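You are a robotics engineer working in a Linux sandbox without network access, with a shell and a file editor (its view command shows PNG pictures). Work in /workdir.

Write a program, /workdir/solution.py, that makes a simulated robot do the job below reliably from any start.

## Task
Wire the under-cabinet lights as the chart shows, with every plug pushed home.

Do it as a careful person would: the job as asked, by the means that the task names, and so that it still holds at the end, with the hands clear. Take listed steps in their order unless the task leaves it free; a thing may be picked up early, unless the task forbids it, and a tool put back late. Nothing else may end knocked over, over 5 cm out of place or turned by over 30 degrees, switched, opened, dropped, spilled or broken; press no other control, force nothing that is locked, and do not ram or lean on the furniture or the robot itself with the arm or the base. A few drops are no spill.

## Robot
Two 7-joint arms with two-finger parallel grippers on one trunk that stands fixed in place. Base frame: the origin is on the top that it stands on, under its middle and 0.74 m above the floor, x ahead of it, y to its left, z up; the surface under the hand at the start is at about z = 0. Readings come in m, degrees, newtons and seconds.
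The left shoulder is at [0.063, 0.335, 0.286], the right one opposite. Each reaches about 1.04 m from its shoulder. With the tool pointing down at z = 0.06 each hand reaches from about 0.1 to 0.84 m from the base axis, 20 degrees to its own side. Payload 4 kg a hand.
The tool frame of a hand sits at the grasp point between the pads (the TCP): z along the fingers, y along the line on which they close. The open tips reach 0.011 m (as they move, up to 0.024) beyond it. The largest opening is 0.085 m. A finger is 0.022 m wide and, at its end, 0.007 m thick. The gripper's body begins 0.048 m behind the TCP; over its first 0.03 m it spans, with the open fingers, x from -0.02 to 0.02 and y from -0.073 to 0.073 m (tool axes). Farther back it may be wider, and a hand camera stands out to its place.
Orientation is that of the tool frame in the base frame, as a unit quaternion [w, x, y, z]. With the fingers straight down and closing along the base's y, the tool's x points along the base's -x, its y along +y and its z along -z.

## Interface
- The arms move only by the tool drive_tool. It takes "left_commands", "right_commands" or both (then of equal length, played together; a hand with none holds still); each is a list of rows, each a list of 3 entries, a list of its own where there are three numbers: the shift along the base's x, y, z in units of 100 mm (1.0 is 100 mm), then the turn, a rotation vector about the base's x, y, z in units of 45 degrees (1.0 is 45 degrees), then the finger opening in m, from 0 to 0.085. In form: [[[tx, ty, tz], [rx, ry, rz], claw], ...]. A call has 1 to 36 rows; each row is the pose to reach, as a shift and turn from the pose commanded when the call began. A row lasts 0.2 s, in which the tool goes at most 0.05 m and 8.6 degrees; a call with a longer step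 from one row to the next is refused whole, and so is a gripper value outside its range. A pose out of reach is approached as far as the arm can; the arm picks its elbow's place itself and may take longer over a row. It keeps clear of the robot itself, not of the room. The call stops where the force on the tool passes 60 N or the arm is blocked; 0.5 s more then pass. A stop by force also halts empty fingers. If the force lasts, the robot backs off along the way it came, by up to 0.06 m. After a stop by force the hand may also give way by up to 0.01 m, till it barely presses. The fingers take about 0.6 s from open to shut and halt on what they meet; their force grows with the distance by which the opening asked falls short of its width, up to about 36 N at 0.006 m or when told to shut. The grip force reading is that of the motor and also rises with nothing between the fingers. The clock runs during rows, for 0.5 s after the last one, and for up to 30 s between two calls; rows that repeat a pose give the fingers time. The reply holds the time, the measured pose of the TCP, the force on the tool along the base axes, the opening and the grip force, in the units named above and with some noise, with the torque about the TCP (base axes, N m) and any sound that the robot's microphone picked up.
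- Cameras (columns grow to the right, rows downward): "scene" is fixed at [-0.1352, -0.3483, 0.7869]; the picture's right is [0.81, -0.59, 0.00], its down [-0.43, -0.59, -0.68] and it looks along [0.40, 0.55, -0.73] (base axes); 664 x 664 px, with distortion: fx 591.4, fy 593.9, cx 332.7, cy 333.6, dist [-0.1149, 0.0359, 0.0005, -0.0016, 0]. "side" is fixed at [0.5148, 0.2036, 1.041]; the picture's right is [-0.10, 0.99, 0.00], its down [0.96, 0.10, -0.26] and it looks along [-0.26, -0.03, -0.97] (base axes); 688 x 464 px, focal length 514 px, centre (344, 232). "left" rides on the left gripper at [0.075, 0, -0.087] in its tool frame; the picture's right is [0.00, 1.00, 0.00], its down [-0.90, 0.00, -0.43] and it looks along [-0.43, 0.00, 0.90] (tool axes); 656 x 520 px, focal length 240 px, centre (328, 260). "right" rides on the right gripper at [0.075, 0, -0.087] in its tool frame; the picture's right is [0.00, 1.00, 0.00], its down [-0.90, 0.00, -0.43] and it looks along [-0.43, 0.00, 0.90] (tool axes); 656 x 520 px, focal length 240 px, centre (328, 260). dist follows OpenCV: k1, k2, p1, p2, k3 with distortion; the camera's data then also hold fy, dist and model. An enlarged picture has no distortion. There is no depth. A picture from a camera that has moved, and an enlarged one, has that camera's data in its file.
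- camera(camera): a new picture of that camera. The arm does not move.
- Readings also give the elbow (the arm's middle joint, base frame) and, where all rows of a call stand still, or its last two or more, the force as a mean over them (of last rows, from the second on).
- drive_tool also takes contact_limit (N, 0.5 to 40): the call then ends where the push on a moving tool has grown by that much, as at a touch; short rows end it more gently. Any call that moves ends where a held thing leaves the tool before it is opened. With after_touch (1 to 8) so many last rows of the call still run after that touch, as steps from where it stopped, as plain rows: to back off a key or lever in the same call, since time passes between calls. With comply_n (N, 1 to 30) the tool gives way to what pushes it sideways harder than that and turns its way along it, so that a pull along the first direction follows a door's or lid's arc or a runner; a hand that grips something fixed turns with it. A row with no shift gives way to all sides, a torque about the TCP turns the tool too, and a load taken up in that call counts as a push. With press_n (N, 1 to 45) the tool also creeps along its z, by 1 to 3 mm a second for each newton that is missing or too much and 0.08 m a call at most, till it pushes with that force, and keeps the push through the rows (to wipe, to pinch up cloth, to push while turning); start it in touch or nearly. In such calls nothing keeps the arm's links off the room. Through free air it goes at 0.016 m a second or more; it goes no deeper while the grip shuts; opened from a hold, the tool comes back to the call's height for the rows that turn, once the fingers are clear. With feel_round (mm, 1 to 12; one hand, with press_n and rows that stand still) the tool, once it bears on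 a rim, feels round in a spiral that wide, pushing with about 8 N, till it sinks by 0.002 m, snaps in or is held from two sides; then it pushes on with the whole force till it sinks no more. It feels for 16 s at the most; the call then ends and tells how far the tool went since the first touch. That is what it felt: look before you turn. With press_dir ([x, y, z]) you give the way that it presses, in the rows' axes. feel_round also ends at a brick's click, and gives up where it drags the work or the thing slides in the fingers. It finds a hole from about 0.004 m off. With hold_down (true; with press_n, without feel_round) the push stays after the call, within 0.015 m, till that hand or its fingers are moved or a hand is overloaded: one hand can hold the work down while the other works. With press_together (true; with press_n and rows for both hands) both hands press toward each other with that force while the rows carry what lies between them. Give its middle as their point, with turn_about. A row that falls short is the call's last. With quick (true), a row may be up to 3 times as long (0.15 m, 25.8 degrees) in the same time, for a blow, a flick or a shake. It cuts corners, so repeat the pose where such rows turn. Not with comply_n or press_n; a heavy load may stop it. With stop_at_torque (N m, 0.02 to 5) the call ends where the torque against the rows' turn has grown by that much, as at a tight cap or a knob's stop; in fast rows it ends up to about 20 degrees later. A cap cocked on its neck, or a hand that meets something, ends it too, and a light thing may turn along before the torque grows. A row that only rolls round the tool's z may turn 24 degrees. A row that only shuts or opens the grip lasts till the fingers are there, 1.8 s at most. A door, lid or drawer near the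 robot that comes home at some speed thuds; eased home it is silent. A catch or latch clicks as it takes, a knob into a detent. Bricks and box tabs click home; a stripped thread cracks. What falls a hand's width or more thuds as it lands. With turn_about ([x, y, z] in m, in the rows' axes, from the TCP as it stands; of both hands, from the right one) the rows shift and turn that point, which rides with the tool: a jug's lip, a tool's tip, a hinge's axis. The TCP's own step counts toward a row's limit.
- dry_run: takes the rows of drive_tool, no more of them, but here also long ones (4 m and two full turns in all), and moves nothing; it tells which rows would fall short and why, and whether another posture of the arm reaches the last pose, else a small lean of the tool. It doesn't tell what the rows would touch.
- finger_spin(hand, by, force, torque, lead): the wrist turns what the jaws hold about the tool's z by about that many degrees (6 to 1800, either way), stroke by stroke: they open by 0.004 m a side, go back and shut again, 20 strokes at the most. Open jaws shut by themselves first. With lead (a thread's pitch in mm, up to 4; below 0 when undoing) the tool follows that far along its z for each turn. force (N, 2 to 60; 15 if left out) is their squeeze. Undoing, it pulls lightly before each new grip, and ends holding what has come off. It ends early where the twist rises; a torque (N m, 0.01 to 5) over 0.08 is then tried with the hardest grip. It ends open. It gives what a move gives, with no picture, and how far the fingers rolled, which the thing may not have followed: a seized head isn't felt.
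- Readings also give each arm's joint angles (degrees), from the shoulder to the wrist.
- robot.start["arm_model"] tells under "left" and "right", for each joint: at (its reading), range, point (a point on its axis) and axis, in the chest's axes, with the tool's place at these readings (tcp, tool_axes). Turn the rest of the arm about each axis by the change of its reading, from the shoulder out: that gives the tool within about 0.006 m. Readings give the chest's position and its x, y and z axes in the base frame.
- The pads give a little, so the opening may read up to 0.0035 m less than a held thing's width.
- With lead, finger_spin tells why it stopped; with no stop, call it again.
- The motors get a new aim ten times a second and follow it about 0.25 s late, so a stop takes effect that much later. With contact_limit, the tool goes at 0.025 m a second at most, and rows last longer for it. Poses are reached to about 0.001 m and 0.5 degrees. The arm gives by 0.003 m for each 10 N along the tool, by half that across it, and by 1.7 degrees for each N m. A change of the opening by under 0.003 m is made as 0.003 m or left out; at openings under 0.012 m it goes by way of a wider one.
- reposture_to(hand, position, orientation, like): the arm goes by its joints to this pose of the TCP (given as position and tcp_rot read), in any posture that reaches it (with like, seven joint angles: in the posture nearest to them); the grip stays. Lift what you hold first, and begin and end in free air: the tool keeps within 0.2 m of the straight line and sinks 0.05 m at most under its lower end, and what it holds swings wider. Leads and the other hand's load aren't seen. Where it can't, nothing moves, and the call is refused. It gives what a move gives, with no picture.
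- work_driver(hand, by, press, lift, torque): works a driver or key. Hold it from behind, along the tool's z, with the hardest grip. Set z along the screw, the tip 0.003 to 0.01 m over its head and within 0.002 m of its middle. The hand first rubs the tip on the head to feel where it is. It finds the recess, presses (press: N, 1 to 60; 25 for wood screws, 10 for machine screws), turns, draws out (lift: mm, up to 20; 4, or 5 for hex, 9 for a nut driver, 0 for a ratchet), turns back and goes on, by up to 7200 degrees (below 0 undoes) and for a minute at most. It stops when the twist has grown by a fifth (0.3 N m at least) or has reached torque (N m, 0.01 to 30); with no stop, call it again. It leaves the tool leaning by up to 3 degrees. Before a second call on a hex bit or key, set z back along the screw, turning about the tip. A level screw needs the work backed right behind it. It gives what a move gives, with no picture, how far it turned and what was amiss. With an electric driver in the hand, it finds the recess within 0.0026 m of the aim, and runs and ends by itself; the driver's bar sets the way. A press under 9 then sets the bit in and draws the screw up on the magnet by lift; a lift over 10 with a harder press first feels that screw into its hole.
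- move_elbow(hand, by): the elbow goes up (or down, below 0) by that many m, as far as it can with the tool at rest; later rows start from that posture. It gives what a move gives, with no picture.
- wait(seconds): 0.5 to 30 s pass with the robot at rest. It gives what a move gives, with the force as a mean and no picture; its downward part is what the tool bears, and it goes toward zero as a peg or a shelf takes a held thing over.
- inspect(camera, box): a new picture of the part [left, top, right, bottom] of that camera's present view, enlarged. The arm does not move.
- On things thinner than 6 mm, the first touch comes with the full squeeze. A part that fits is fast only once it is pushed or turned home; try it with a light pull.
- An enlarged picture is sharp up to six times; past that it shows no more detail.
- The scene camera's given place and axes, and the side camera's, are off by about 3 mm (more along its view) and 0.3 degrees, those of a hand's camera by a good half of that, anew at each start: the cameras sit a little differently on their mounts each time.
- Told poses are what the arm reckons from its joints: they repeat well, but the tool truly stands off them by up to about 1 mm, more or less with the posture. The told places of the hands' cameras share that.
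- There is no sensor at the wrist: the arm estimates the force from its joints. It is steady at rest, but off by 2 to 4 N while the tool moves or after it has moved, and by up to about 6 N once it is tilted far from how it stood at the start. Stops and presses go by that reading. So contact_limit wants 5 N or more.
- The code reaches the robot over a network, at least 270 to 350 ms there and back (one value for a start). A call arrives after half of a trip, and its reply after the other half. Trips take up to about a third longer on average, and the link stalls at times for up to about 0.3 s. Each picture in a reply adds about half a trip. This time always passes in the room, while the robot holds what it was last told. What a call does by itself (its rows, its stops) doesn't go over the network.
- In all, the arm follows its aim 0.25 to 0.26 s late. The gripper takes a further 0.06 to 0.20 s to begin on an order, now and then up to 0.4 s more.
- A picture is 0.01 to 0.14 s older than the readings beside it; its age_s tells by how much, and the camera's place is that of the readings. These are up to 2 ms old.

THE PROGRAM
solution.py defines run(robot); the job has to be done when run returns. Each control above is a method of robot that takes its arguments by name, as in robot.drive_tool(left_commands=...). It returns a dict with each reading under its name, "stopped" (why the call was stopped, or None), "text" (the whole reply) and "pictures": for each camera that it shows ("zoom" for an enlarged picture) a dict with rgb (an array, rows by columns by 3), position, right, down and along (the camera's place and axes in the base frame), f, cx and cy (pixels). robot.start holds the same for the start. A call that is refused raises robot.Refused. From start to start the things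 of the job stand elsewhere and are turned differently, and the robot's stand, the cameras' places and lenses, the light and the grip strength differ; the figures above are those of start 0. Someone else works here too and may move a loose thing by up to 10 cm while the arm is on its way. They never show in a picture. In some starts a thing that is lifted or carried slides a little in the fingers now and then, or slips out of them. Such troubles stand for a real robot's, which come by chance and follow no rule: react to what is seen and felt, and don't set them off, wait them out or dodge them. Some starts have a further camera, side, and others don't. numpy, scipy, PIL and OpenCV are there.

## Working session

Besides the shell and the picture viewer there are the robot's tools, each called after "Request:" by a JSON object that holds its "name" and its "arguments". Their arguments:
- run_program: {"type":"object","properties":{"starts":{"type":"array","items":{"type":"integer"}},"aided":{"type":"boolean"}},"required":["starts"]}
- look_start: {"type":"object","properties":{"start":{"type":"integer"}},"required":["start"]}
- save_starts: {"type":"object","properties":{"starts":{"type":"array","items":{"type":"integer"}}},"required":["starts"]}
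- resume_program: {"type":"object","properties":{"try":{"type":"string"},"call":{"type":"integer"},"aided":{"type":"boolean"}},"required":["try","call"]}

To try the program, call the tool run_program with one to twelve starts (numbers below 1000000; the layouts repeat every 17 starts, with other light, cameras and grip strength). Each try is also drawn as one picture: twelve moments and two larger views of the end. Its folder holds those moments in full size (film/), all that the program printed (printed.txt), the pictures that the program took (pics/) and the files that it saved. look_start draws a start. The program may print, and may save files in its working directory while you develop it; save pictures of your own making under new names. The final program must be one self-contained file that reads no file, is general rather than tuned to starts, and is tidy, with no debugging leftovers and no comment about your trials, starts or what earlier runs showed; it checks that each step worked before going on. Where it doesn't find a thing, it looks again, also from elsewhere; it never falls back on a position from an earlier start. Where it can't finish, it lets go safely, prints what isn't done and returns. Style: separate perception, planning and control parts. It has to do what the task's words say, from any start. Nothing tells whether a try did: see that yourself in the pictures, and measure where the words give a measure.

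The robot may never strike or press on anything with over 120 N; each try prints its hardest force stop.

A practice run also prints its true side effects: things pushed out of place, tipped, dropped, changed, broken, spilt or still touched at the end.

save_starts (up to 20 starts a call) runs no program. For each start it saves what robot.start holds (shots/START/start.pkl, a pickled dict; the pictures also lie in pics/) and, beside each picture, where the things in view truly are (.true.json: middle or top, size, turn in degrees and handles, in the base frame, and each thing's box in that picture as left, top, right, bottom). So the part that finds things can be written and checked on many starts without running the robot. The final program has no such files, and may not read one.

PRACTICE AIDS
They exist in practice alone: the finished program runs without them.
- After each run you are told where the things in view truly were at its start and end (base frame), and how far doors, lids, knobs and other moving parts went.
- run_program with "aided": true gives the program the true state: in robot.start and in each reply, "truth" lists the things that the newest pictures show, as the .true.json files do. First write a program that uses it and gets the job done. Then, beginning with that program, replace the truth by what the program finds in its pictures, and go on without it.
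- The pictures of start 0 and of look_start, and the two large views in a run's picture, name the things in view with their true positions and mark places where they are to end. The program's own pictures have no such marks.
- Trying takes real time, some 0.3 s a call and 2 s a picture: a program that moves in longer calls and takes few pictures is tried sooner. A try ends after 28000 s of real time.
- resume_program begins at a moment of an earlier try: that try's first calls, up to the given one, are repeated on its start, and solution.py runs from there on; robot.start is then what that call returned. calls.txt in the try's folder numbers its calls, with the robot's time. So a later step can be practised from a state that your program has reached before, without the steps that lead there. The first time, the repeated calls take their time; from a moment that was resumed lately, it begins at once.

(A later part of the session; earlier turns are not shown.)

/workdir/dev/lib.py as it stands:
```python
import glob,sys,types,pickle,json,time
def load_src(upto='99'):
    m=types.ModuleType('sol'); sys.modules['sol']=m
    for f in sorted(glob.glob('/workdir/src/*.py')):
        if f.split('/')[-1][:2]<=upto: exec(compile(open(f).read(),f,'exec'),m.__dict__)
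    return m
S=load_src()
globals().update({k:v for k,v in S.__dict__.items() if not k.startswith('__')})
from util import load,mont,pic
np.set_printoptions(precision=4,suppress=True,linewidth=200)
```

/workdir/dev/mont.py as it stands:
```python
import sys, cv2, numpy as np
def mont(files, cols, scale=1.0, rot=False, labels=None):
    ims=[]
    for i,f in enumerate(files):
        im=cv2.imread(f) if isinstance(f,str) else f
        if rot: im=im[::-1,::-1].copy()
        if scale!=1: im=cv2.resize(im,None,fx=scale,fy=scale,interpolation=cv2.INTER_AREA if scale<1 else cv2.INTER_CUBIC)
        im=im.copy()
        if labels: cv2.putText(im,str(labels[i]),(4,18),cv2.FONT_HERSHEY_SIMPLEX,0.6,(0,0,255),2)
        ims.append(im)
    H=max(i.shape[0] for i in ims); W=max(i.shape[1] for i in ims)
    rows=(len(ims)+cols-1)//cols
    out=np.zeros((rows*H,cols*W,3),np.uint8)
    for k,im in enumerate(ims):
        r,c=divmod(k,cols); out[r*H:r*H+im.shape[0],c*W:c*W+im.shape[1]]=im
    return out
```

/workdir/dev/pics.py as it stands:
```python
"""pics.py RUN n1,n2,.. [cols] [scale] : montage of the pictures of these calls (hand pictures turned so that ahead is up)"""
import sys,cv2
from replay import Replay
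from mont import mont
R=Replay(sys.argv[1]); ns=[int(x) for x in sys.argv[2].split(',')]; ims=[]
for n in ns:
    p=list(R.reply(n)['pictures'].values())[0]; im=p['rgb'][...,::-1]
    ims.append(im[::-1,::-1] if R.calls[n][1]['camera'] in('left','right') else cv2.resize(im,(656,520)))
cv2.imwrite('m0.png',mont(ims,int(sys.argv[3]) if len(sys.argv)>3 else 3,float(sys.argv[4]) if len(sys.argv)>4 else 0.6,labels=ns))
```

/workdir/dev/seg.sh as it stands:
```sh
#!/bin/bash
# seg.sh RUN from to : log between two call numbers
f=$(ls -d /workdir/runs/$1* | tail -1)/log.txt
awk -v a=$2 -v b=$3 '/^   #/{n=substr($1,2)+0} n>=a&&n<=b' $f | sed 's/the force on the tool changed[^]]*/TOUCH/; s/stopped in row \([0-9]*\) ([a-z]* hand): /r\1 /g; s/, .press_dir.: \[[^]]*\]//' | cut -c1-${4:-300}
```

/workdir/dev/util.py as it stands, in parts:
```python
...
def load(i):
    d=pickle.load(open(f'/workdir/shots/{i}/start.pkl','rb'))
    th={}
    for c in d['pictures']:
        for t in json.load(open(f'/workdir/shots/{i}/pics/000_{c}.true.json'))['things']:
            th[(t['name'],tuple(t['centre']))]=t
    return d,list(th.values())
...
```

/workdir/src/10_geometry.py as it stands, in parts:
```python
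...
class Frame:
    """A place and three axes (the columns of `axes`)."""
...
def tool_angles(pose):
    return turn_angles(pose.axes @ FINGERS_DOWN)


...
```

```bash
cd /workdir/dev; cat > t_j.py <<'EOF'
import glob,pickle,sys,numpy as np
from lib import *
for d in sorted(glob.glob('/workdir/runs/*')):
    if d.split('/')[-1][:3]<sys.argv[1]: continue
    try: calls=pickle.load(open(d+'/rec.pkl','rb'))
    except Exception: continue
    last={}
    for n,(name,kw,r) in enumerate(calls):
        if not isinstance(r,dict) or 'left_position' not in r: continue
        for s in('left','right'):
            j=np.round(r[s+'_joint angles']).astype(int).tolist(); q=r[s+'_tcp_rot']; p=Frame(np.array(r[s+'_position']),Rotation.from_quat([*q[1:],q[0]]).as_matrix())
            cur=(j,p.origin.round(2).tolist(),tool_angles(p).round().tolist())
            if s in last and ((j[1]<0)!=(last[s][0][1]<0) or (j[5]<0)!=(last[s][0][5]<0)): print(d.split('/')[-1],n,s[0],*last[s],'->',*cur)
            last[s]=cur
EOF
python3 t_j.py 009; cd ..; dev/seg.sh 014_start2046 90 99 260
```

```text
009_start13 1 r [16, 23, -22, 79, 9, 80, 141] [0.45, -0.09, 0.31] [-0.0, 0.0, -0.0] -> [-29, -6, 24, 106, 2, 80, 112] [0.22, -0.56, 0.34] [-120.0, 0.0, 0.0]
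009_start13 11 l [20, 48, -44, 94, 40, 55, 71] [0.4, -0.03, 0.08] [30.0, 0.0, -0.0] -> [-62, -5, -5, 105, 0, 80, 117] [0.21, 0.55, 0.34] [120.0, 0.0, -0.0]
009_start13 12 r [-29, -6, 24, 106, 2, 80, 112] [0.22, -0.56, 0.34] [-120.0, 0.0, 0.0] -> [33, 44, -25, 91, 23, 50, 84] [0.4, 0.05, 0.08] [-30.0, -0.0, 0.0]
009_start13 24 r [60, 52, -35, 31, 27, 102, 103] [0.3, 0.25, 0.3] [-0.0, -0.0, -0.0] -> [-15, -7, 36, 106, 4, 80, 80] [0.22, -0.56, 0.34] [-151.0, 0.0, 0.0]
009_start13 26 l [-62, -5, -5, 105, 0, 80, 117] [0.21, 0.55, 0.34] [120.0, 0.0, -0.0] -> [-30, 26, -26, 127, 24, 30, 129] [0.38, 0.39, 0.09] [36.0, -0.0, 1.0]
009_start13 41 l [-6, 32, -31, 116, 36, 47, 131] [0.42, 0.28, 0.1] [-0.0, 10.0, -1.0] -> [-30, -8, -41, 113, -6, 73, 171] [0.3, 0.25, 0.3] [-0.0, -0.0, -0.0]
009_start13 44 l [-30, -8, -41, 113, -6, 73, 171] [0.3, 0.25, 0.3] [-0.0, -0.0, -0.0] -> [-37, 4, -37, 121, 2, 52, 16] [0.35, 0.33, 0.22] [163.0, -0.0, -3.0]
009_start3 1 r [-13, 16, -49, 82, 12, 86, 145] [0.42, -0.18, 0.36] [0.0, 0.0, 0.0] -> [-58, -5, -1, 105, 0, 80, 146] [0.21, -0.56, 0.34] [-90.0, 0.0, -0.0]
009_start3 11 l [33, 47, -30, 86, 27, 54, 79] [0.4, -0.08, 0.08] [30.0, 0.0, -0.0] -> [-35, -6, 19, 106, 2, 80, 114] [0.21, 0.56, 0.34] [120.0, -0.0, 0.0]
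009_start3 12 r [-58, -5, -1, 105, 0, 80, 146] [0.21, -0.56, 0.34] [-90.0, 0.0, -0.0] -> [19, 45, -41, 98, 37, 51, 74] [0.4, -0.0, 0.08] [-30.0, -0.0, 0.0]
009_start3 43 r [56, 52, -45, 36, 34, 100, 99] [0.29, 0.24, 0.3] [-0.0, -0.0, 0.0] -> [-31, -6, 22, 106, 2, 80, 82] [0.21, -0.56, 0.34] [-150.0, -0.0, 0.0]
009_start3 45 l [-35, -6, 19, 106, 2, 80, 114] [0.21, 0.56, 0.34] [120.0, -0.0, 0.0] -> [-18, 28, -15, 120, 9, 40, 164] [0.37, 0.36, 0.09] [13.0, 0.0, -8.0]
009_start8 1 r [7, 30, 47, 76, -21, 83, -141] [0.52, -0.5, 0.3] [-0.0, 0.0, -0.0] -> [-1, -9, 47, 106, 7, 80, -74] [0.22, -0.56, 0.34] [60.0, -0.0, 0.0]
009_start8 11 l [51, 54, -9, 65, 8, 62, 89] [0.41, -0.18, 0.08] [30.0, -0.0, -0.0] -> [4, -10, 50, 106, 8, 80, 104] [0.22, 0.56, 0.34] [120.0, -0.0, 0.0]
009_start8 13 r [-1, -9, 47, 106, 7, 80, -74] [0.22, -0.56, 0.34] [60.0, -0.0, 0.0] -> [41, 5, 33, 126, -3, 50, 41] [0.33, -0.28, 0.19] [-133.0, 0.0, 0.0]
009_start8 100 r [10, 7, -38, 102, 5, 72, 131] [0.3, -0.1, 0.3] [0.0, -0.0, 0.0] -> [-30, -6, 23, 106, 2, 80, 143] [0.22, -0.56, 0.34] [-90.0, 0.0, -0.0]
009_start8 101 l [3, -10, 50, 106, 8, 80, 104] [0.22, 0.56, 0.34] [120.0, -0.0, 0.0] -> [54, 52, -16, 70, 12, 60, 82] [0.33, -0.2, 0.09] [28.0, 0.0, -1.0]
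009_start8 178 l [60, 50, -27, 33, 21, 99, 105] [0.3, -0.25, 0.3] [-0.0, -0.0, 0.0] -> [-5, -8, 44, 106, 6, 80, 108] [0.22, 0.56, 0.34] [120.0, -0.0, -0.0]
009_start8 180 r [-30, -6, 23, 106, 2, 80, 143] [0.22, -0.56, 0.34] [-90.0, 0.0, 0.0] -> [-24, 6, 14, 123, 1, 47, -33] [0.3, -0.53, 0.2] [110.0, 0.0, -5.0]
009_start8 198 r [-13, 14, -5, 116, 11, 48, -21] [0.41, -0.42, 0.19] [157.0, 6.0, -5.0] -> [-16, -3, -25, 115, -3, 67, 127] [0.32, -0.27, 0.27] [-45.0, 1.0, -1.0]
009_start8 202 r [-16, -6, -30, 113, -3, 73, 167] [0.3, -0.25, 0.3] [0.0, -0.0, -0.0] -> [-43, 28, -34, 129, 25, 40, 165] [0.31, -0.42, 0.09] [-6.0, 0.0, -10.0]
009_start9 1 r [-38, 19, -75, 89, 18, 86, 142] [0.4, -0.22, 0.35] [0.0, 0.0, 0.0] -> [-99, -5, -38, 104, -3, 80, 122] [0.21, -0.56, 0.34] [-120.0, -0.0, -0.0]
009_start9 11 l [25, 58, -1, 55, 1, 68, 34] [0.64, 0.05, 0.08] [120.0, 0.0, -0.0] -> [-2, -5, -10, 106, -1, 80, 142] [0.33, 0.29, 0.34] [30.0, 0.0, 0.0]
009_start9 26 l [-2, -5, -10, 105, -1, 80, 142] [0.33, 0.29, 0.34] [30.0, 0.0, 0.0] -> [64, 37, -2, 99, 2, 42, 13] [0.26, -0.11, 0.09] [100.0, -0.0, -2.0]
009_start9 148 l [35, 49, -9, 36, 21, 78, 49] [0.67, -0.05, 0.3] [90.0, -22.0, 0.0] -> [-11, -5, -17, 105, -2, 80, 144] [0.33, 0.29, 0.34] [30.0, -0.0, -0.0]
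010_start10 1 l [1, 23, -42, 81, 15, 82, 137] [0.44, 0.12, 0.32] [-0.0, -0.0, 0.0] -> [-25, -5, -30, 105, -3, 80, 146] [0.33, 0.29, 0.34] [30.0, -0.0, -0.0]
010_start25 1 r [32, 30, 66, 84, -27, 84, -146] [0.51, -0.4, 0.3] [0.0, 0.0, -0.0] -> [32, -22, 63, 106, 20, 84, -93] [0.22, -0.56, 0.34] [60.0, -0.0, 0.0]
010_start31 1 r [41, 18, -4, 82, 1, 80, 135] [0.38, -0.03, 0.32] [-0.0, 0.0, -0.0] -> [-2, -9, 46, 106, 6, 80, 107] [0.22, -0.56, 0.34] [-120.0, 0.0, -0.0]
010_start33 1 r [-34, 27, -65, 86, 24, 83, 149] [0.47, -0.27, 0.32] [-0.0, 0.0, -0.0] -> [-92, -5, -32, 104, -3, 80, 121] [0.21, -0.56, 0.34] [-120.0, 0.0, -0.0]
012_start1701 11 l [44, 50, -18, 76, 16, 57, 85] [0.4, -0.13, 0.08] [30.0, 0.0, 0.0] -> [-13, -7, 37, 106, 4, 80, 110] [0.22, 0.56, 0.34] [119.0, -0.0, -0.0]
012_start1701 12 r [-138, 26, -112, 104, 24, 86, 82] [0.21, -0.55, 0.34] [-120.0, 0.0, 0.0] -> [-118, -40, -141, 106, -33, 47, 145] [0.4, -0.06, 0.08] [-30.0, -0.0, 0.0]
012_start1701 128 r [-123, -44, -155, 84, -22, 58, 154] [0.42, 0.05, 0.1] [-0.0, 0.0, -2.0] -> [-110, 1, -142, 109, 1, 72, 148] [0.29, -0.16, 0.3] [0.0, -0.0, 0.0]
012_start1701 131 r [-110, 1, -142, 109, 1, 72, 148] [0.29, -0.16, 0.3] [0.0, -0.0, 0.0] -> [-142, -24, -162, 130, -17, 36, 175] [0.29, -0.19, 0.09] [1.0, -0.0, -8.0]
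012_start1701 145 r [-151, -34, -160, 105, -5, 52, 170] [0.43, -0.24, 0.1] [-1.0, -9.0, -8.0] -> [-123, 2, -155, 110, 1, 72, 148] [0.29, -0.16, 0.3] [-0.0, -0.0, 0.0]
012_start1701 148 r [-123, 2, -155, 110, 1, 72, 148] [0.29, -0.16, 0.3] [-0.0, -0.0, 0.0] -> [-116, -27, -130, 118, -18, 60, 29] [0.29, -0.2, 0.14] [-148.0, -0.0, 15.0]
012_start1701 160 r [-106, -4, -136, 116, 3, 61, 100] [0.31, -0.18, 0.25] [-49.0, -0.0, 5.0] -> [-102, 1, -134, 109, 1, 72, 148] [0.29, -0.16, 0.3] [0.0, 0.0, 0.0]
012_start1701 164 l [-14, -7, 37, 106, 4, 80, 110] [0.22, 0.56, 0.34] [120.0, 0.0, -0.0] -> [49, 39, -29, 102, 24, 45, 37] [0.23, -0.1, 0.09] [53.0, 0.0, -1.0]
012_start1701 182 l [56, 51, -43, 37, 32, 100, 100] [0.29, -0.24, 0.3] [-0.0, 0.0, -0.0] -> [-27, -6, 25, 105, 3, 80, 112] [0.22, 0.56, 0.34] [120.0, -0.0, 0.0]
012_start1701 184 r [-141, 23, -110, 104, 21, 85, 87] [0.21, -0.55, 0.34] [-120.0, -0.0, -0.0] -> [-152, -17, -98, 123, -16, 52, -37] [0.27, -0.52, 0.2] [80.0, 0.0, -5.0]
012_start1701 200 r [-140, -20, -125, 116, -13, 49, -1] [0.41, -0.36, 0.19] [158.0, 6.0, -5.0] -> [-124, 2, -143, 114, -1, 66, 117] [0.32, -0.22, 0.28] [-45.0, 1.0, -1.0]
012_start1701 219 r [-3, 48, -52, 98, 35, 61, 119] [0.43, -0.11, 0.1] [-0.0, 1.0, -9.0] -> [-88, -5, -28, 105, -2, 80, 150] [0.21, -0.56, 0.34] [-91.0, -0.0, 0.0]
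012_start1701 220 l [-27, -6, 25, 105, 3, 80, 112] [0.22, 0.56, 0.34] [120.0, 0.0, 0.0] -> [35, 32, -41, 110, 64, 52, 34] [0.38, -0.04, 0.16] [29.0, -17.0, 23.0]
012_start1701 227 l [24, 30, -37, 132, 89, 41, 46] [0.4, 0.1, 0.11] [-0.0, 0.0, 30.0] -> [-38, -5, 16, 105, 1, 80, 114] [0.22, 0.56, 0.34] [120.0, 0.0, -0.0]
012_start1704 11 l [52, 46, -10, 82, 10, 53, 86] [0.35, -0.13, 0.08] [30.0, 0.0, 0.0] -> [3, -10, 50, 106, 8, 81, 105] [0.22, 0.56, 0.34] [120.0, 0.0, 0.0]
012_start1704 12 r [-137, 26, -111, 104, 24, 86, 83] [0.21, -0.55, 0.34] [-120.0, -0.0, -0.0] -> [-117, -34, -147, 112, -28, 41, 137] [0.35, -0.06, 0.08] [-30.0, -0.0, 0.0]
012_start1704 123 r [-107, -30, -138, 122, -17, 42, 159] [0.3, -0.13, 0.1] [-0.0, -10.0, 0.0] -> [-132, 31, -113, 104, 28, 90, 105] [0.21, -0.55, 0.34] [-90.0, -0.0, 0.0]
012_start1704 124 l [3, -10, 50, 106, 8, 81, 105] [0.22, 0.56, 0.34] [120.0, 0.0, 0.0] -> [54, 34, -24, 106, 52, 54, 57] [0.34, -0.05, 0.13] [13.0, -0.0, 27.0]
012_start1704 182 l [59, 47, -37, 43, 27, 96, 96] [0.25, -0.24, 0.3] [0.0, -0.0, 0.0] -> [-13, -7, 37, 106, 4, 80, 110] [0.22, 0.56, 0.34] [120.0, -0.0, -0.0]
012_start1704 217 l [-13, -7, 37, 106, 4, 80, 110] [0.22, 0.56, 0.34] [120.0, -0.0, -0.0] -> [44, 32, -36, 110, 64, 51, 31] [0.35, -0.07, 0.16] [26.0, -17.0, 23.0]
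012_start1704 226 l [14, 13, 14, 113, -4, 54, -118] [0.41, 0.31, 0.2] [-60.0, 0.0, 0.0] -> [-10, -8, 40, 106, 5, 80, -71] [0.22, 0.56, 0.34] [-60.0, 0.0, 0.0]
012_start1704 227 r [-132, 32, -114, 104, 29, 90, 75] [0.21, -0.55, 0.34] [-120.0, 0.0, 0.0] -> [-93, -36, -153, 98, 14, 46, 88] [0.33, 0.07, 0.14] [-17.0, -0.0, 26.0]
012_start1704 230 r [-93, -51, -154, 77, 12, 46, 101] [0.35, 0.22, 0.11] [0.0, -0.0, 30.0] -> [-101, 36, -137, 128, 30, 86, 48] [0.21, -0.38, 0.27] [-86.0, -0.0, 8.0]
012_start1710 1 r [-22, 32, -63, 80, 29, 84, 140] [0.5, -0.22, 0.31] [0.0, 0.0, 0.0] -> [-93, -5, -33, 104, -3, 80, 151] [0.21, -0.56, 0.34] [-90.0, -0.0, 0.0]
012_start1710 11 l [27, 58, 3, 55, -3, 68, 36] [0.64, 0.05, 0.08] [120.0, 0.0, 0.0] -> [2, -5, -6, 106, 0, 80, 141] [0.33, 0.29, 0.34] [30.0, -0.0, 0.0]
012_start1710 30 l [2, -5, -6, 106, 0, 80, 141] [0.33, 0.29, 0.34] [31.0, -0.0, 0.0] -> [55, 36, 2, 101, -3, 42, 17] [0.34, -0.05, 0.09] [112.0, -0.0, -1.0]
012_start1710 151 l [35, 49, -9, 36, 21, 78, 48] [0.67, -0.06, 0.3] [90.0, -22.0, -0.0] -> [-12, -5, -18, 105, -2, 80, 144] [0.33, 0.29, 0.34] [30.0, 0.0, -0.0]
012_start1710 152 r [-112, -6, -49, 104, -5, 80, -86] [0.21, -0.56, 0.34] [30.0, -0.0, -0.0] -> [3, 68, -49, 48, 41, 75, -131] [0.69, -0.1, 0.09] [86.0, 0.0, 6.0]
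012_start1710 486 r [63, 30, 30, 125, -82, 38, -57] [0.32, 0.05, 0.11] [90.0, -0.0, 30.0] -> [44, -33, 62, 106, 28, 91, -77] [0.21, -0.56, 0.34] [90.0, 0.0, 0.0]
012_start1711 1 r [-23, 13, -52, 89, 10, 82, 150] [0.41, -0.21, 0.35] [-0.0, 0.0, -0.0] -> [-68, -5, -10, 105, -1, 80, 118] [0.21, -0.56, 0.34] [-120.0, 0.0, -0.0]
012_start1711 11 l [25, 57, 0, 56, 0, 67, 34] [0.64, 0.05, 0.08] [120.0, -0.0, -0.0] -> [0, -5, -8, 106, -1, 80, 112] [0.33, 0.29, 0.34] [60.0, 0.0, 0.0]
012_start1711 12 r [-67, -5, -10, 105, -1, 80, 118] [0.21, -0.56, 0.34] [-120.0, 0.0, -0.0] -> [34, 50, 2, 65, -2, 66, -136] [0.57, -0.0, 0.12] [76.0, -0.0, -0.0]
012_start1711 29 r [37, 11, -12, 96, 3, 73, -139] [0.32, -0.06, 0.3] [90.0, -0.0, -0.0] -> [-2, -10, 46, 106, 7, 80, -104] [0.21, -0.56, 0.34] [30.0, 0.0, 0.0]
012_start1711 30 l [0, -5, -8, 105, -1, 80, 112] [0.33, 0.29, 0.34] [60.0, 0.0, 0.0] -> [45, 39, -16, 98, 13, 44, 31] [0.32, -0.07, 0.09] [82.0, 0.0, -1.0]
012_start1711 139 l [33, 50, -18, 37, 29, 79, 46] [0.67, -0.06, 0.3] [90.0, -22.0, 0.0] -> [-23, -6, -28, 105, -3, 80, 146] [0.33, 0.29, 0.34] [30.0, -0.0, 0.0]
012_start1711 140 r [-2, -10, 46, 106, 7, 80, -103] [0.21, -0.56, 0.34] [30.0, 0.0, -0.0] -> [28, 66, 15, 35, -14, 80, -160] [0.69, -0.05, 0.09] [39.0, -0.0, -1.0]
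012_start1711 183 r [-9, 79, -34, 35, 4, 50, 58] [0.87, -0.19, 0.03] [-126.0, -0.0, -35.0] -> [-27, 54, -38, 115, 7, -1, 54] [0.57, -0.19, 0.03] [-126.0, 0.0, -35.0]
012_start1711 185 r [-27, 54, -38, 115, 7, -1, 54] [0.57, -0.19, 0.03] [-126.0, 0.0, -35.0] -> [-33, 49, -42, 117, 7, 4, 54] [0.55, -0.22, 0.06] [-126.0, 0.0, -35.0]
014_start1710 1 r [-22, 32, -63, 80, 29, 84, 140] [0.5, -0.22, 0.31] [0.0, 0.0, 0.0] -> [-93, -5, -33, 104, -3, 80, 150] [0.21, -0.56, 0.34] [-90.0, 0.0, 0.0]
014_start1710 11 l [27, 57, 3, 55, -3, 68, 36] [0.64, 0.05, 0.08] [120.0, 0.0, -0.0] -> [2, -6, -6, 106, 0, 80, 112] [0.33, 0.29, 0.34] [60.0, -0.0, 0.0]
014_start1710 28 l [2, -5, -6, 105, 0, 80, 112] [0.33, 0.29, 0.34] [60.0, -0.0, 0.0] -> [46, 36, -10, 102, 9, 41, 7] [0.34, -0.04, 0.09] [112.0, -0.0, -2.0]
014_start1710 146 l [34, 49, -14, 37, 26, 78, 47] [0.67, -0.06, 0.3] [89.0, -22.0, 0.0] -> [-12, -5, -17, 105, -2, 80, 115] [0.33, 0.29, 0.34] [60.0, -1.0, -0.0]
014_start1710 147 r [-114, -6, -51, 104, -4, 80, -86] [0.21, -0.56, 0.34] [30.0, 0.0, -0.0] -> [1, 67, -50, 50, 42, 74, -131] [0.69, -0.1, 0.09] [86.0, -0.0, 7.0]
014_start1710 252 r [15, 34, -36, 123, -21, 8, -112] [0.32, 0.05, 0.11] [90.0, 0.0, 30.0] -> [-53, -5, 2, 105, 0, 80, -35] [0.21, -0.56, 0.34] [90.0, 0.0, -0.0]
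014_start2042 1 r [44, 23, 66, 97, -22, 75, -154] [0.46, -0.34, 0.28] [-0.0, 0.0, 0.0] -> [41, -29, 62, 106, 25, 88, -102] [0.22, -0.56, 0.34] [60.0, -0.0, 0.0]
014_start2042 11 l [53, 44, -7, 84, 6, 51, 88] [0.35, -0.12, 0.08] [30.0, -0.0, -0.0] -> [10, -12, 54, 106, 10, 81, 102] [0.22, 0.56, 0.34] [120.0, 0.0, -0.0]
014_start2045 11 l [44, 48, -16, 78, 14, 56, 87] [0.4, -0.12, 0.08] [30.0, 0.0, -0.0] -> [-11, -8, 40, 106, 5, 80, 110] [0.21, 0.56, 0.34] [120.0, -0.0, -0.0]
014_start2045 12 r [45, -32, 61, 107, 27, 90, 72] [0.22, -0.55, 0.34] [-120.0, -0.0, 0.0] -> [65, 38, 38, 107, -32, 45, 140] [0.4, -0.05, 0.08] [-30.0, 0.0, 0.0]
014_start2045 43 r [67, 45, -2, 40, 2, 95, 112] [0.29, 0.23, 0.3] [-0.0, -0.0, 0.0] -> [31, -22, 61, 107, 19, 84, 56] [0.22, -0.55, 0.34] [-150.0, 0.0, 0.0]
014_start2045 44 l [-11, -8, 40, 106, 5, 80, 110] [0.21, 0.56, 0.34] [120.0, -0.0, -0.0] -> [-3, 27, 6, 122, -10, 41, 165] [0.37, 0.35, 0.09] [32.0, 0.0, -10.0]
014_start2045 179 l [59, 47, -27, 40, 20, 96, 104] [0.29, -0.23, 0.3] [-0.0, -0.0, 0.0] -> [-5, -8, 44, 106, 6, 80, 108] [0.21, 0.56, 0.34] [120.0, 0.0, 0.0]
014_start2045 180 r [31, -22, 61, 107, 19, 84, 56] [0.22, -0.55, 0.34] [-150.0, 0.0, 0.0] -> [17, 9, 40, 130, 1, 46, -107] [0.3, -0.44, 0.17] [51.0, 0.0, -7.0]
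014_start2045 197 r [8, 12, 9, 118, 7, 48, -26] [0.4, -0.37, 0.19] [157.0, 6.0, -5.0] -> [9, -2, -13, 114, -2, 66, 114] [0.32, -0.21, 0.28] [-45.0, 1.0, -1.0]
014_start2045 201 r [14, -4, -15, 111, -1, 72, 152] [0.29, -0.19, 0.3] [0.0, 0.0, -0.0] -> [-6, 25, -14, 128, 7, 38, 163] [0.33, -0.3, 0.09] [-4.0, -0.0, -10.0]
014_start2045 216 r [12, 38, -24, 99, 13, 52, 139] [0.43, -0.11, 0.1] [-0.0, 0.0, -8.0] -> [-39, -6, 14, 106, 2, 80, 142] [0.22, -0.55, 0.34] [-91.0, -0.0, -0.0]
014_start2045 217 l [-5, -8, 44, 106, 6, 80, 107] [0.21, 0.56, 0.34] [120.0, 0.0, 0.0] -> [47, 30, -24, 108, 58, 44, 39] [0.38, -0.06, 0.16] [26.0, -17.0, 24.0]
014_start2045 224 l [38, 26, -17, 134, 87, 30, 47] [0.4, 0.11, 0.11] [0.0, -0.0, 30.0] -> [-15, -7, 36, 106, 4, 80, 140] [0.22, 0.56, 0.34] [90.0, -0.0, -0.0]
014_start2045 225 r [-38, -6, 14, 106, 2, 80, 142] [0.22, -0.55, 0.34] [-91.0, -0.0, -0.0] -> [41, 45, -46, 94, 63, 70, 56] [0.37, 0.09, 0.14] [-13.0, 0.0, 26.0]
014_start2045 228 r [52, 59, -42, 71, 72, 72, 71] [0.4, 0.23, 0.11] [0.0, 0.0, 30.0] -> [-19, -18, -22, 128, 3, 67, 97] [0.24, -0.34, 0.26] [-80.0, 0.0, 10.0]
014_start2046 1 r [33, 19, 69, 88, -18, 84, -144] [0.44, -0.44, 0.34] [-0.0, 0.0, -0.0] -> [33, -23, 63, 106, 20, 85, -94] [0.22, -0.56, 0.34] [60.0, -0.0, 0.0]
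014_start2046 11 l [58, 52, 4, 66, -4, 61, 96] [0.4, -0.18, 0.08] [30.0, 0.0, 0.0] -> [26, -18, 62, 106, 16, 83, 93] [0.22, 0.56, 0.34] [120.0, 0.0, -0.0]
014_start2046 40 r [140, -40, 62, 112, 35, 89, 94] [0.29, -0.18, 0.3] [-0.0, 0.0, 0.0] -> [67, 49, 22, 76, -21, 60, 123] [0.38, 0.14, 0.09] [-17.0, -0.0, -1.0]
014_start2046 147 r [55, 4, 11, 104, 0, 72, 136] [0.29, -0.1, 0.3] [0.0, 0.0, 0.0] -> [27, -19, 62, 106, 17, 83, 122] [0.22, -0.56, 0.34] [-90.0, -0.0, 0.0]
014_start2046 148 l [26, -18, 62, 106, 16, 83, 93] [0.22, 0.56, 0.34] [120.0, -0.0, -0.0] -> [59, 43, 0, 86, 0, 52, 86] [0.33, -0.13, 0.09] [34.0, 0.0, -0.0]
014_start2046 218 l [64, 48, -14, 36, 10, 97, 108] [0.29, -0.25, 0.3] [0.0, -0.0, 0.0] -> [19, -14, 60, 106, 12, 82, 98] [0.22, 0.56, 0.34] [120.0, 0.0, -0.0]
014_start2046 220 r [27, -19, 62, 106, 17, 83, 122] [0.22, -0.56, 0.34] [-90.0, -0.0, -0.0] -> [17, 12, 58, 124, -12, 50, -28] [0.32, -0.49, 0.19] [104.0, 0.0, -1.0]
014_start2046 236 r [23, 12, 38, 122, -2, 50, -11] [0.36, -0.41, 0.18] [153.0, 6.0, -1.0] -> [31, -6, 17, 118, 1, 66, 120] [0.31, -0.27, 0.27] [-46.0, 2.0, -0.0]
014_start2046 255 l [19, -14, 60, 106, 12, 82, 98] [0.22, 0.56, 0.34] [120.0, 0.0, -0.0] -> [58, 30, -11, 105, 48, 42, 46] [0.38, -0.08, 0.16] [28.0, -17.0, 23.0]
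014_start2046 264 l [50, 29, -4, 131, 69, 42, 70] [0.4, 0.18, 0.11] [-0.0, 22.0, 30.0] -> [7, -11, 52, 106, 9, 81, 133] [0.22, 0.56, 0.34] [90.0, 0.0, 0.0]
014_start2047 1 r [17, 24, -24, 78, 10, 80, 139] [0.45, -0.08, 0.31] [0.0, 0.0, 0.0] -> [-30, -6, 23, 106, 2, 80, 113] [0.22, -0.56, 0.34] [-120.0, 0.0, -0.0]
014_start2047 11 l [21, 48, -50, 100, 44, 54, 62] [0.35, -0.03, 0.08] [30.0, -0.0, -0.0] -> [-69, -5, -11, 105, -1, 80, 119] [0.21, 0.56, 0.34] [120.0, -0.0, -0.0]
014_start2047 12 r [-30, -6, 23, 106, 2, 80, 113] [0.22, -0.56, 0.34] [-120.0, 0.0, -0.0] -> [34, 42, -29, 98, 27, 48, 75] [0.35, 0.04, 0.08] [-30.0, -0.0, 0.0]
014_start2047 26 r [60, 48, -40, 41, 29, 97, 95] [0.24, 0.25, 0.3] [-0.0, -0.0, -0.0] -> [-15, -7, 35, 106, 4, 80, 79] [0.22, -0.56, 0.34] [-150.0, 0.0, 0.0]
014_start2047 28 l [-69, -5, -11, 105, -1, 80, 119] [0.21, 0.56, 0.34] [120.0, -0.0, -0.0] -> [-33, 27, -33, 129, 22, 38, 155] [0.32, 0.36, 0.09] [9.0, -0.0, -9.0]
014_start2047 42 l [-5, 31, -30, 119, 30, 49, 134] [0.38, 0.28, 0.1] [0.0, 10.0, -6.0] -> [-19, -16, -30, 119, -8, 76, 172] [0.25, 0.25, 0.3] [-0.0, -0.0, -0.0]
014_start2047 46 l [-49, -3, -45, 128, -5, 51, 25] [0.31, 0.32, 0.21] [161.0, 0.0, -4.0] -> [-31, 16, -18, 129, 16, 41, -142] [0.31, 0.43, 0.13] [-37.0, 0.0, -7.0]
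014_start2047 63 l [-11, 7, -15, 125, 12, 47, -34] [0.36, 0.35, 0.19] [-158.0, -6.0, -5.0] -> [3, -5, -28, 117, -4, 67, 106] [0.27, 0.18, 0.27] [44.0, -1.0, -1.0]
014_start2047 67 l [7, -6, -32, 113, -3, 73, 143] [0.24, 0.16, 0.3] [-0.0, 0.0, -0.0] -> [2, 27, -21, 126, 7, 37, 142] [0.32, 0.22, 0.09] [12.0, 0.0, -10.0]
014_start2047 82 l [19, 37, -24, 103, 11, 50, 132] [0.38, 0.07, 0.1] [-0.0, -0.0, -9.0] -> [9, -6, -30, 113, -4, 73, 143] [0.24, 0.16, 0.3] [-0.0, -0.0, -0.0]
014_start2047 86 r [-15, -7, 35, 106, 4, 80, 80] [0.22, -0.56, 0.34] [-150.0, 0.0, 0.0] -> [50, 50, -33, 72, 27, 66, 112] [0.29, 0.2, 0.12] [17.0, -0.0, -0.0]
014_start2047 226 r [16, 37, -26, 105, 21, 57, 126] [0.38, -0.14, 0.1] [0.0, -10.0, -9.0] -> [6, -5, -36, 112, -3, 72, 139] [0.24, -0.14, 0.3] [0.0, -0.0, 0.0]
014_start2047 230 l [-30, -6, 23, 106, 2, 80, 113] [0.21, 0.56, 0.34] [120.0, 0.0, -0.0] -> [49, 54, -39, 69, 34, 68, 59] [0.29, -0.21, 0.11] [32.0, 0.0, 0.0]
014_start2047 267 l [47, 32, -28, 122, 74, 45, 48] [0.35, 0.01, 0.11] [0.0, -0.0, 30.0] -> [-13, -8, 37, 106, 5, 80, 108] [0.21, 0.55, 0.34] [120.0, 0.0, 0.0]
014_start2047 269 r [-35, -6, 19, 106, 2, 80, 113] [0.22, -0.56, 0.34] [-120.0, 0.0, -0.0] -> [41, 42, -49, 102, 61, 71, 46] [0.33, 0.05, 0.14] [-17.0, -0.0, 26.0]
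014_start2047 274 r [55, 59, -43, 76, 85, 56, 46] [0.35, 0.33, 0.11] [-0.0, 22.0, 30.0] -> [-7, -16, -30, 132, 6, 53, 84] [0.27, -0.28, 0.24] [-70.0, 9.0, 12.0]
014_start2052 1 r [0, 22, -38, 90, 14, 73, 140] [0.44, -0.14, 0.28] [-0.0, 0.0, 0.0] -> [-47, -5, 8, 105, 1, 80, 145] [0.21, -0.56, 0.34] [-90.0, 0.0, 0.0]
014_start2052 11 l [34, 47, -29, 86, 26, 54, 80] [0.4, -0.08, 0.08] [30.0, -0.0, 0.0] -> [-34, -6, 20, 106, 2, 80, 114] [0.21, 0.56, 0.34] [120.0, -0.0, -0.0]
014_start2052 12 r [-47, -5, 8, 105, 1, 80, 145] [0.21, -0.56, 0.34] [-90.0, 0.0, 0.0] -> [22, 43, -35, 98, 31, 49, 80] [0.4, -0.0, 0.08] [-30.0, -0.0, -0.0]
014_start2052 44 r [56, 51, -41, 37, 31, 99, 100] [0.3, 0.24, 0.3] [-0.0, -0.0, 0.0] -> [-27, -6, 26, 106, 3, 80, 82] [0.22, -0.56, 0.34] [-150.0, 0.0, -0.0]
014_start2052 46 l [-34, -6, 20, 106, 2, 80, 114] [0.21, 0.56, 0.34] [120.0, -0.0, -0.0] -> [-16, 27, -16, 123, 10, 39, 166] [0.36, 0.34, 0.09] [6.0, -0.0, -9.0]
014_start2052 245 l [50, 23, 4, 136, 93, 20, 44] [0.4, 0.13, 0.11] [-0.0, -0.0, 30.0] -> [-11, -8, 39, 106, 5, 80, 110] [0.21, 0.56, 0.34] [120.0, 0.0, -0.0]
014_start2052 246 r [-27, -6, 26, 106, 3, 80, 82] [0.21, -0.56, 0.34] [-150.0, 0.0, -0.0] -> [43, 41, -40, 95, 54, 70, 50] [0.36, 0.05, 0.15] [-26.0, 0.0, 25.0]
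014_start2052 249 r [56, 59, -38, 65, 67, 71, 75] [0.4, 0.25, 0.11] [-0.0, 0.0, 30.0] -> [-10, -18, -13, 128, 5, 68, 94] [0.23, -0.35, 0.27] [-82.0, 0.0, 9.0]
014_start2054 1 r [44, 18, 0, 75, 0, 87, 135] [0.38, -0.02, 0.36] [-0.0, 0.0, -0.0] -> [5, -10, 51, 106, 8, 80, 104] [0.22, -0.55, 0.34] [-120.0, -0.0, 0.0]
014_start2054 13 l [26, 39, -24, 101, 21, 45, 89] [0.4, 0.02, 0.08] [30.0, 0.0, -0.0] -> [-33, -6, 20, 106, 2, 80, 112] [0.22, 0.56, 0.34] [120.0, 0.0, -0.0]
014_start2054 14 r [5, -10, 51, 106, 8, 80, 104] [0.22, -0.55, 0.34] [-120.0, -0.0, 0.0] -> [48, 45, -5, 84, 4, 52, 95] [0.4, 0.09, 0.08] [-30.0, 0.0, -0.0]
014_start2054 28 r [61, 44, -17, 48, 6, 69, 108] [0.29, 0.34, 0.3] [0.0, 22.0, 0.0] -> [18, -20, 44, 112, 14, 81, 64] [0.23, -0.49, 0.34] [-137.0, 2.0, -1.0]
014_start2054 30 l [-33, -6, 20, 106, 2, 80, 112] [0.22, 0.56, 0.34] [120.0, 0.0, -0.0] -> [-12, 11, 7, 123, 7, 45, -87] [0.35, 0.46, 0.17] [-79.0, 0.0, -7.0]
014_start2054 46 l [-1, 32, 13, 109, -18, 51, -153] [0.43, 0.35, 0.1] [-0.0, -10.0, -8.0] -> [1, -8, 20, 115, 3, 73, -162] [0.29, 0.42, 0.3] [-0.0, -0.0, 0.0]
014_start2054 49 l [1, -8, 20, 115, 3, 73, -162] [0.29, 0.42, 0.3] [-0.0, -0.0, 0.0] -> [-4, 27, 17, 121, -9, 39, -153] [0.37, 0.43, 0.09] [1.0, 0.0, -7.0]
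014_start2054 66 l [-19, 0, -43, 113, -2, 66, 111] [0.32, 0.2, 0.28] [45.0, -2.0, -1.0] -> [-13, -2, -45, 109, -1, 72, 148] [0.29, 0.17, 0.3] [-0.0, -0.0, 0.0]
014_start2054 69 l [-13, -2, -45, 109, -1, 72, 148] [0.29, 0.17, 0.3] [-0.0, -0.0, 0.0] -> [-9, 28, -29, 124, 22, 34, 124] [0.38, 0.25, 0.09] [20.0, 0.0, -2.0]
014_start2054 85 l [7, 36, -34, 108, 28, 45, 124] [0.42, 0.12, 0.1] [-0.0, -0.0, -0.0] -> [-15, -2, -48, 109, -1, 72, 147] [0.29, 0.17, 0.3] [0.0, 0.0, 0.0]
014_start2054 88 l [-15, -2, -48, 109, -1, 72, 147] [0.29, 0.17, 0.3] [0.0, 0.0, 0.0] -> [-21, 29, -27, 122, 12, 38, 130] [0.37, 0.31, 0.09] [36.0, -0.0, -8.0]
014_start2054 226 l [52, 27, -5, 127, 76, 28, 55] [0.4, 0.06, 0.11] [-0.0, -0.0, 30.0] -> [-1, -9, 47, 106, 7, 80, 107] [0.22, 0.56, 0.34] [119.0, 0.0, -0.0]
014_start2054 227 r [18, -14, 58, 106, 12, 81, 68] [0.22, -0.56, 0.34] [-150.0, 0.0, -0.0] -> [60, 34, -11, 98, 37, 57, 62] [0.36, 0.04, 0.15] [-26.0, 0.0, 25.0]
014_start2054 232 r [67, 56, -11, 67, 53, 39, 66] [0.4, 0.35, 0.11] [0.0, 22.0, 30.0] -> [44, -1, -3, 128, 24, 49, 57] [0.32, -0.19, 0.22] [-60.0, 11.0, 15.0]
014_start2055 1 r [24, 11, -18, 84, 4, 86, 138] [0.37, -0.09, 0.37] [-0.0, 0.0, -0.0] -> [-20, -7, 32, 106, 4, 80, 110] [0.22, -0.56, 0.34] [-120.0, 0.0, 0.0]
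014_start2055 11 l [22, 47, -42, 93, 37, 54, 73] [0.4, -0.03, 0.08] [30.0, 0.0, -0.0] -> [-56, -5, 1, 106, 0, 80, 117] [0.21, 0.56, 0.34] [120.0, -0.0, -0.0]
014_start2055 12 r [-20, -7, 32, 106, 4, 80, 110] [0.22, -0.56, 0.34] [-120.0, 0.0, 0.0] -> [36, 43, -20, 90, 18, 50, 88] [0.4, 0.05, 0.08] [-30.0, -0.0, 0.0]
014_start2055 26 r [60, 51, -28, 32, 22, 100, 105] [0.3, 0.25, 0.3] [0.0, 0.0, -0.0] -> [-7, -8, 43, 106, 5, 80, 79] [0.22, -0.56, 0.34] [-150.0, -0.0, 0.0]
014_start2055 28 l [-56, -5, 1, 106, 0, 80, 116] [0.21, 0.56, 0.34] [120.0, -0.0, -0.0] -> [-32, 12, -22, 126, 8, 43, -98] [0.34, 0.4, 0.16] [-77.0, 0.0, -1.0]
014_start2055 45 l [-28, 12, -28, 120, 14, 52, -27] [0.36, 0.38, 0.19] [-161.0, -6.0, -1.0] -> [-35, -5, -43, 116, -5, 68, 136] [0.31, 0.27, 0.28] [38.0, -1.0, -0.0]
014_start2055 50 r [-7, -8, 42, 106, 6, 80, 78] [0.22, -0.56, 0.34] [-150.0, -0.0, 0.0] -> [52, 54, -22, 60, 18, 70, 75] [0.35, 0.22, 0.12] [-33.0, -0.0, -1.0]
014_start2055 217 r [17, 46, -36, 88, 23, 59, 121] [0.42, -0.01, 0.1] [-0.0, 0.0, -8.0] -> [-47, -5, 7, 105, 1, 80, 114] [0.22, -0.56, 0.34] [-121.0, -0.0, 0.0]
014_start2055 227 r [-47, -5, 7, 105, 1, 80, 114] [0.22, -0.56, 0.34] [-120.0, -0.0, 0.0] -> [29, 41, -56, 105, 73, 64, 30] [0.39, 0.07, 0.16] [-28.0, 17.0, 23.0]
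   #90 t193.6 r 8  [0.2927 0.0102 0.2999] [-0.2  0.1  0.5] F [1.6, 1.3, 1.4] w 0.0852 j7 127.4 
   #91 pic21 inspect {'camera': 'right', 'box': [0, 0, 370, 293]}
   #92 pic22 inspect {'camera': 'right', 'box': [286, 0, 656, 293]}
survey [3.8s] y=0.09 b[0.314 0.181]h11>DIMMER OUT c148 | w[ 0.361 -0.175]h36>2 c149 | w[ 0.328 -0.128]h33>1 c149 | w[ 0.364 -0.454]h8>None c68 | w[ 0.341 -0.301]h-25>6 c147 | w[ 0.353 -0.399]h10>None c68 | w[ 0.384 -0.255]h-29>4 c147
finger_room [0.0s] b[0.314 0.181]h11 0.0048 err [-0.9612  1.0136 -0.1355] dh 1.3
finger_room [0.0s] b[0.314 0.181]h11 0.0048 err [-0.9612  1.0136 -0.1355] dh 1.3
plan_transfer [0.1s] right b[0.314 0.181]h11 -> CONTROLLER IN pitch 0 roll 0 seat 0 cost 0.0 sure 148
   #93 t201.3 r 9  [0.3124 0.1808 0.0861] [11.3 -0.  -0.9] F [1.4, 0.1, 1.3] w 0.0852 j7 132.6 
   #94 pic23 inspect {'camera': 'right', 'box': [253, 200, 401, 317]}
finger_room [0.0s] b[0.314 0.181]h11 0.0048 err [-0.5454  0.9862  0.1201] dh 0.6
   #95 t204.0 r 5  [0.3122 0.1799 0.0488] [10.8 -0.4  0.8] F [1.4, 0.7, 2.2] w 0.0189 j7 131.7 
   #96 t205.8 r 2 {'contact_limit': 9} [0.3125 0.1818 0.0344] [10.7  0.1  1.4] F [0.3, -1.1, 9.0] w 0.0189 j7 131.4 
   #97 t207.0 r 3  [0.3151 0.1795 0.0361] [10.4  0.4  1.2] F [1.9, -1.1, 3.4] w 0.0032 j7 131.7 ['r1 the force on the tool passed its limit at 60 N (the readings are from after the stop); the commanded pose is now the measured one']
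take raised Setback('the fingers did not get the plug')
   #98 t209.1 r 3  [0.3149 0.1794 0.036 ] [10.6  0.2  1.3] F [1.4, 0.1, 0.3] w 0.0192 j7 131.6 
   #99 t211.0 r 5  [0.313  0.181  0.0798] [10.6  0.2  1.3] F [2.1, 0.7, 0.0] w 0.0192 j7 130.5 
```

```bash
cd /workdir; f() { grep -v "^finger_room\|^sight" ; }; n=$(grep -B6 "slid too deep" runs/014_start2047/log.txt | grep -o "#[0-9]* pic" | tr -dc 0-9); echo $n; dev/seg.sh 014_start2047 $((n-6)) $((n+42)) 170 | grep -v "inspect {" | cut -c1-190 | head -75; cd dev; python3 pics.py 014_start2046 94 1 0.6; cp m0.png a1.png; python3 pics.py 014_start2042 31,37 2 0.6; cp m0.png a2.png; python3 -c "
import cv2,numpy as np
cv2.imwrite('m1.png',np.hstack([cv2.imread('a1.png'),cv2.imread('a2.png')]))"
```

```text
93
   #87 t210.4 r 4  [0.2969 0.2687 0.0863] [32.8 -0.2 -0.2] F [-1.0, -1.5, -1.7] w 0.0851 j7 128.6 
finger_room [0.0s] b[0.299 0.271]h34 0.002 err [ 2.8538 -0.2767  0.1784] dh 1.0
   #89 t213.8 r 6  [0.2971 0.271  0.0465] [33.8  0.2 -1.1] F [0.6, -2.8, -2.3] w 0.0189 j7 129.6 
   #90 t215.7 r 3 {'contact_limit': 9} [0.2981 0.2694 0.0257] [33.7  0.3 -1.2] F [0.7, -2.9, 1.2] w 0.0189 j7 129.3 
   #91 t217.4 r 3  [0.2986 0.2702 0.0264] [34.1 -0.  -1.4] F [0.1, -3.1, 0.0] w 0.0118 j7 129.9 
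   #92 t223.0 r 9 {'contact_limit': 12} [0.3065 0.2499 0.052 ] [ 0.3 -0.1 -0.3] F [-0.9, -2.5, 0.0] w 0.0118 j7 98.8 
sight_sockets [0.0s] ['DIMMER OUT'] of ['DIMMER OUT'] miss [0.5917 0.1263]
fit_held_plug [0.2s] match 0.53 0.61 moved [-1.8107 -0.6646  1.2039] [0.3 0.1 3.6] err [-0.0259 -0.8214  0.5135] dh 0.7
   #94 t228.8 r 8 {'contact_limit': 12} [0.2988 0.2704 0.029 ] [33.6  0.  -1.3] F [0.5, -1.2, -1.1] w 0.0118 j7 129.4 
plug_in raised Setback('the plug has slid too deep into the fingers')
   #95 t230.6 r 3  [0.2987 0.2705 0.0292] [33.7  0.  -1.3] F [0.3, -1.3, -1.0] w 0.0189 j7 129.4 
   #96 t232.2 r 4  [0.2999 0.2709 0.0745] [33.7  0.  -1.3] F [-0.5, -2.7, -1.6] w 0.0189 j7 130.4 
   #97 t235.2 r 11  [0.3501 0.2355 0.1098] [-0.2  0.1 30. ] F [1.0, -0.4, -0.5] w 0.0851 j7 76.4 
inspect_sockets [0.1s] empty ['DIMMER OUT'] of 1 NOTE
   #99 t238.0 r 7  [0.2452 0.1556 0.3002] [0.5 0.3 0. ] F [-1.3, -1.9, -0.6] w 0.0851 j7 100.6 
survey [3.5s] y=0.09 b[0.275 0.04 ]h-166>CONTROLLER IN c63 | w[0.279 0.085]h6>6 c137 | w[ 0.276 -0.066]h24>5 c140 | w[ 0.296 -0.249]h28>None c45 | w[ 0.323 -0.298]h28>Non
finger_room [0.0s] b[0.275 0.04 ]h-166 None err [ 18.0283 -12.7937   0.0358] dh -172.7
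plan_transfer [0.0s] none
finger_room [0.0s] b[0.275 0.04 ]h-166 None err [ 18.0283 -12.7937   0.0358] dh -172.7
plan_tug [0.0s] none
plan_step [0.0s] NOTE no step; 1 options
   #102 t244.3 r 5  [ 0.2446 -0.0034  0.2994] [ 0.  -0.2 -0.1] F [0.0, -1.0, 0.6] w 0.0851 j7 112.3 
survey [3.3s] y=-0.07 b[0.298 0.269]h46>CONTROLLER IN c118 | w[ 0.322 -0.298]h26>3 c99 | w[0.279 0.085]h8>4 c145 | w[ 0.295 -0.248]h29>1 c99 | w[0.285 0.03 ]h7>2 c145 | w
finger_room [0.0s] b[0.298 0.269]h46 0.0048 err [-0.6601  0.0466 -0.0695] dh 1.0
finger_room [0.0s] b[0.298 0.269]h46 0.0048 err [-0.6601  0.0466 -0.0695] dh 1.0
plan_transfer [0.1s] right b[0.298 0.269]h46 -> DIMMER OUT pitch 0 roll 0 seat 0 cost 0.5 sure 118
   #105 t251.6 r 11  [0.2968 0.2684 0.0855] [46.1 -0.  -0.5] F [0.7, -2.7, 0.7] w 0.0851 j7 142.9 
take raised Setback('the plug is no longer there')
   #107 t253.9 r 4  [0.2974 0.2684 0.1313] [45.9  0.  -0.4] F [-0.3, -2.5, -1.1] w 0.0851 j7 143.9 
   #108 t256.7 r 10  [ 0.2443 -0.004   0.2996] [-0.2 -0.1  0.1] F [0.0, -2.1, -2.0] w 0.0851 j7 112.2 
survey [3.3s] y=-0.07 b[0.299 0.269]h46>CONTROLLER IN c150 | w[0.279 0.086]h8>4 c147 | w[ 0.323 -0.298]h27>5 c149 | w[ 0.276 -0.065]h24>6 c147 | w[0.286 0.03 ]h7>1 c147 |
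finger_room [0.0s] b[0.299 0.269]h46 0.0048 err [ 0.0607 -0.0447 -0.0161] dh 1.3
finger_room [0.0s] b[0.299 0.269]h46 0.0048 err [ 0.0607 -0.0447 -0.0161] dh 1.3
plan_transfer [0.1s] right b[0.299 0.269]h46 -> DIMMER OUT pitch 0 roll 0 seat 0 cost 0.5 sure 150
   #111 t264.0 r 11  [0.2974 0.2692 0.086 ] [46.6 -0.1 -0. ] F [0.9, -2.1, -0.5] w 0.0851 j7 143.2 
take raised Setback('the plug is no longer there')
   #113 t266.2 r 4  [0.2979 0.2684 0.1316] [46.6 -0.1 -0. ] F [-0.8, -1.4, -0.5] w 0.0851 j7 144.3 
   #114 t269.1 r 10  [ 0.2448 -0.0041  0.2994] [ 0.  -0.1 -0.1] F [-1.4, -1.0, -0.3] w 0.0851 j7 111.9 
survey [3.2s] y=-0.07 b[0.298 0.269]h46>CONTROLLER IN c150 | w[ 0.296 -0.248]h30>2 c148 | w[ 0.322 -0.297]h26>1 c148 | w[0.279 0.086]h8>4 c145 | w[0.286 0.03 ]h7>3 c145 |
plan_transfer [0.0s] none
plan_tug [0.3s] b[0.298 0.269]h46 right at [0.2704 0.2416 0.0018] h26 pitch 0 open 0.016 shift [-0.0606 -0.035   0.    ] cost 0.9
   #117 t277.1 r 10  [0.2708 0.2417 0.0849] [25.5  0.2 -0.1] F [0.4, -2.5, -1.1] w 0.0851 j7 119.5 
   #119 t280.2 r 5  [0.2713 0.2408 0.041 ] [25.7  0.2 -0.1] F [1.0, -1.1, -1.6] w 0.0159 j7 118.4 
   #120 t282.3 r 3  [0.2705 0.241  0.0288] [26.  -0.4  0.1] F [1.1, -0.5, -0.4] w 0.0155 j7 118.2 
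   #121 t283.7 r 1 {'contact_limit': 6} [0.2704 0.2409 0.0281] [26.1 -0.4  0.1] F [2.0, 0.3, 0.6] w 0.0159 j7 119.0 ["r1 TOUCH]
   #122 t284.9 r 2  [0.2704 0.241  0.0283] [26.1 -0.4  0.1] F [1.9, 0.3, -0.1] w 0.0159 j7 119.0 
   #123 t286.7 r 3  [0.2704 0.2405 0.0286] [26.1 -0.4  0.1] F [3.3, -0.9, 2.1] w 0.0 j7 118.9 
pull raised Setback('the fingers did not get the cord')
   #124 t288.4 r 3  [0.2706 0.2406 0.0289] [26.1 -0.4  0.1] F [2.8, -1.0, 2.2] w 0.0192 j7 118.9 
   #125 t290.0 r 4  [0.2697 0.2408 0.0736] [26.  -0.4  0.1] F [-0.8, -1.7, -0.5] w 0.0192 j7 119.7 
   #126 t292.9 r 10  [ 0.2451 -0.0047  0.3002] [-0.3  0.1 -0.2] F [-0.2, -2.0, -0.5] w 0.0851 j7 112.0 
survey [3.1s] y=-0.07 b[0.298 0.265]h64>CONTROLLER IN c149 | w[0.286 0.03 ]h7>5 c148 | w[ 0.3   -0.116]h25>3 c147 | w[ 0.276 -0.065]h25>2 c147 | w[ 0.296 -0.248]h26>6 c14
plan_transfer [0.0s] none
plan_tug [0.3s] b[0.298 0.265]h64 right at [0.2582 0.2221 0.0018] h20 pitch 0 open 0.016 shift [-0.0606 -0.035   0.    ] cost 1.3
   #129 t300.1 r 10  [0.2584 0.2231 0.0846] [20.  -0.   0.2] F [1.1, 0.6, -0.6] w 0.0851 j7 112.4 
   #131 t302.6 r 5  [0.258  0.2216 0.0399] [20.  -0.   0.1] F [-0.6, -0.2, -1.2] w 0.0155 j7 111.1 
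   #132 t304.0 r 3  [0.2583 0.2218 0.0287] [20.  -0.   0.1] F [-1.0, -0.6, -0.5] w 0.0155 j7 110.8 
   #133 t305.4 r 1 {'contact_limit': 6} [0.2585 0.2219 0.0244] [20.1 -0.   0.1] F [0.3, -1.4, 0.4] w 0.0155 j7 110.7 ["r1 TOUCH]
   #134 t306.7 r 2  [0.2585 0.2219 0.0254] [20.1 -0.   0.2] F [0.9, -1.5, -0.8] w 0.0155 j7 110.7 
   #135 t308.3 r 3  [0.2585 0.2219 0.0254] [20.1  0.2 -0.3] F [-1.6, -1.1, -0.6] w 0.0022 j7 111.1 
```

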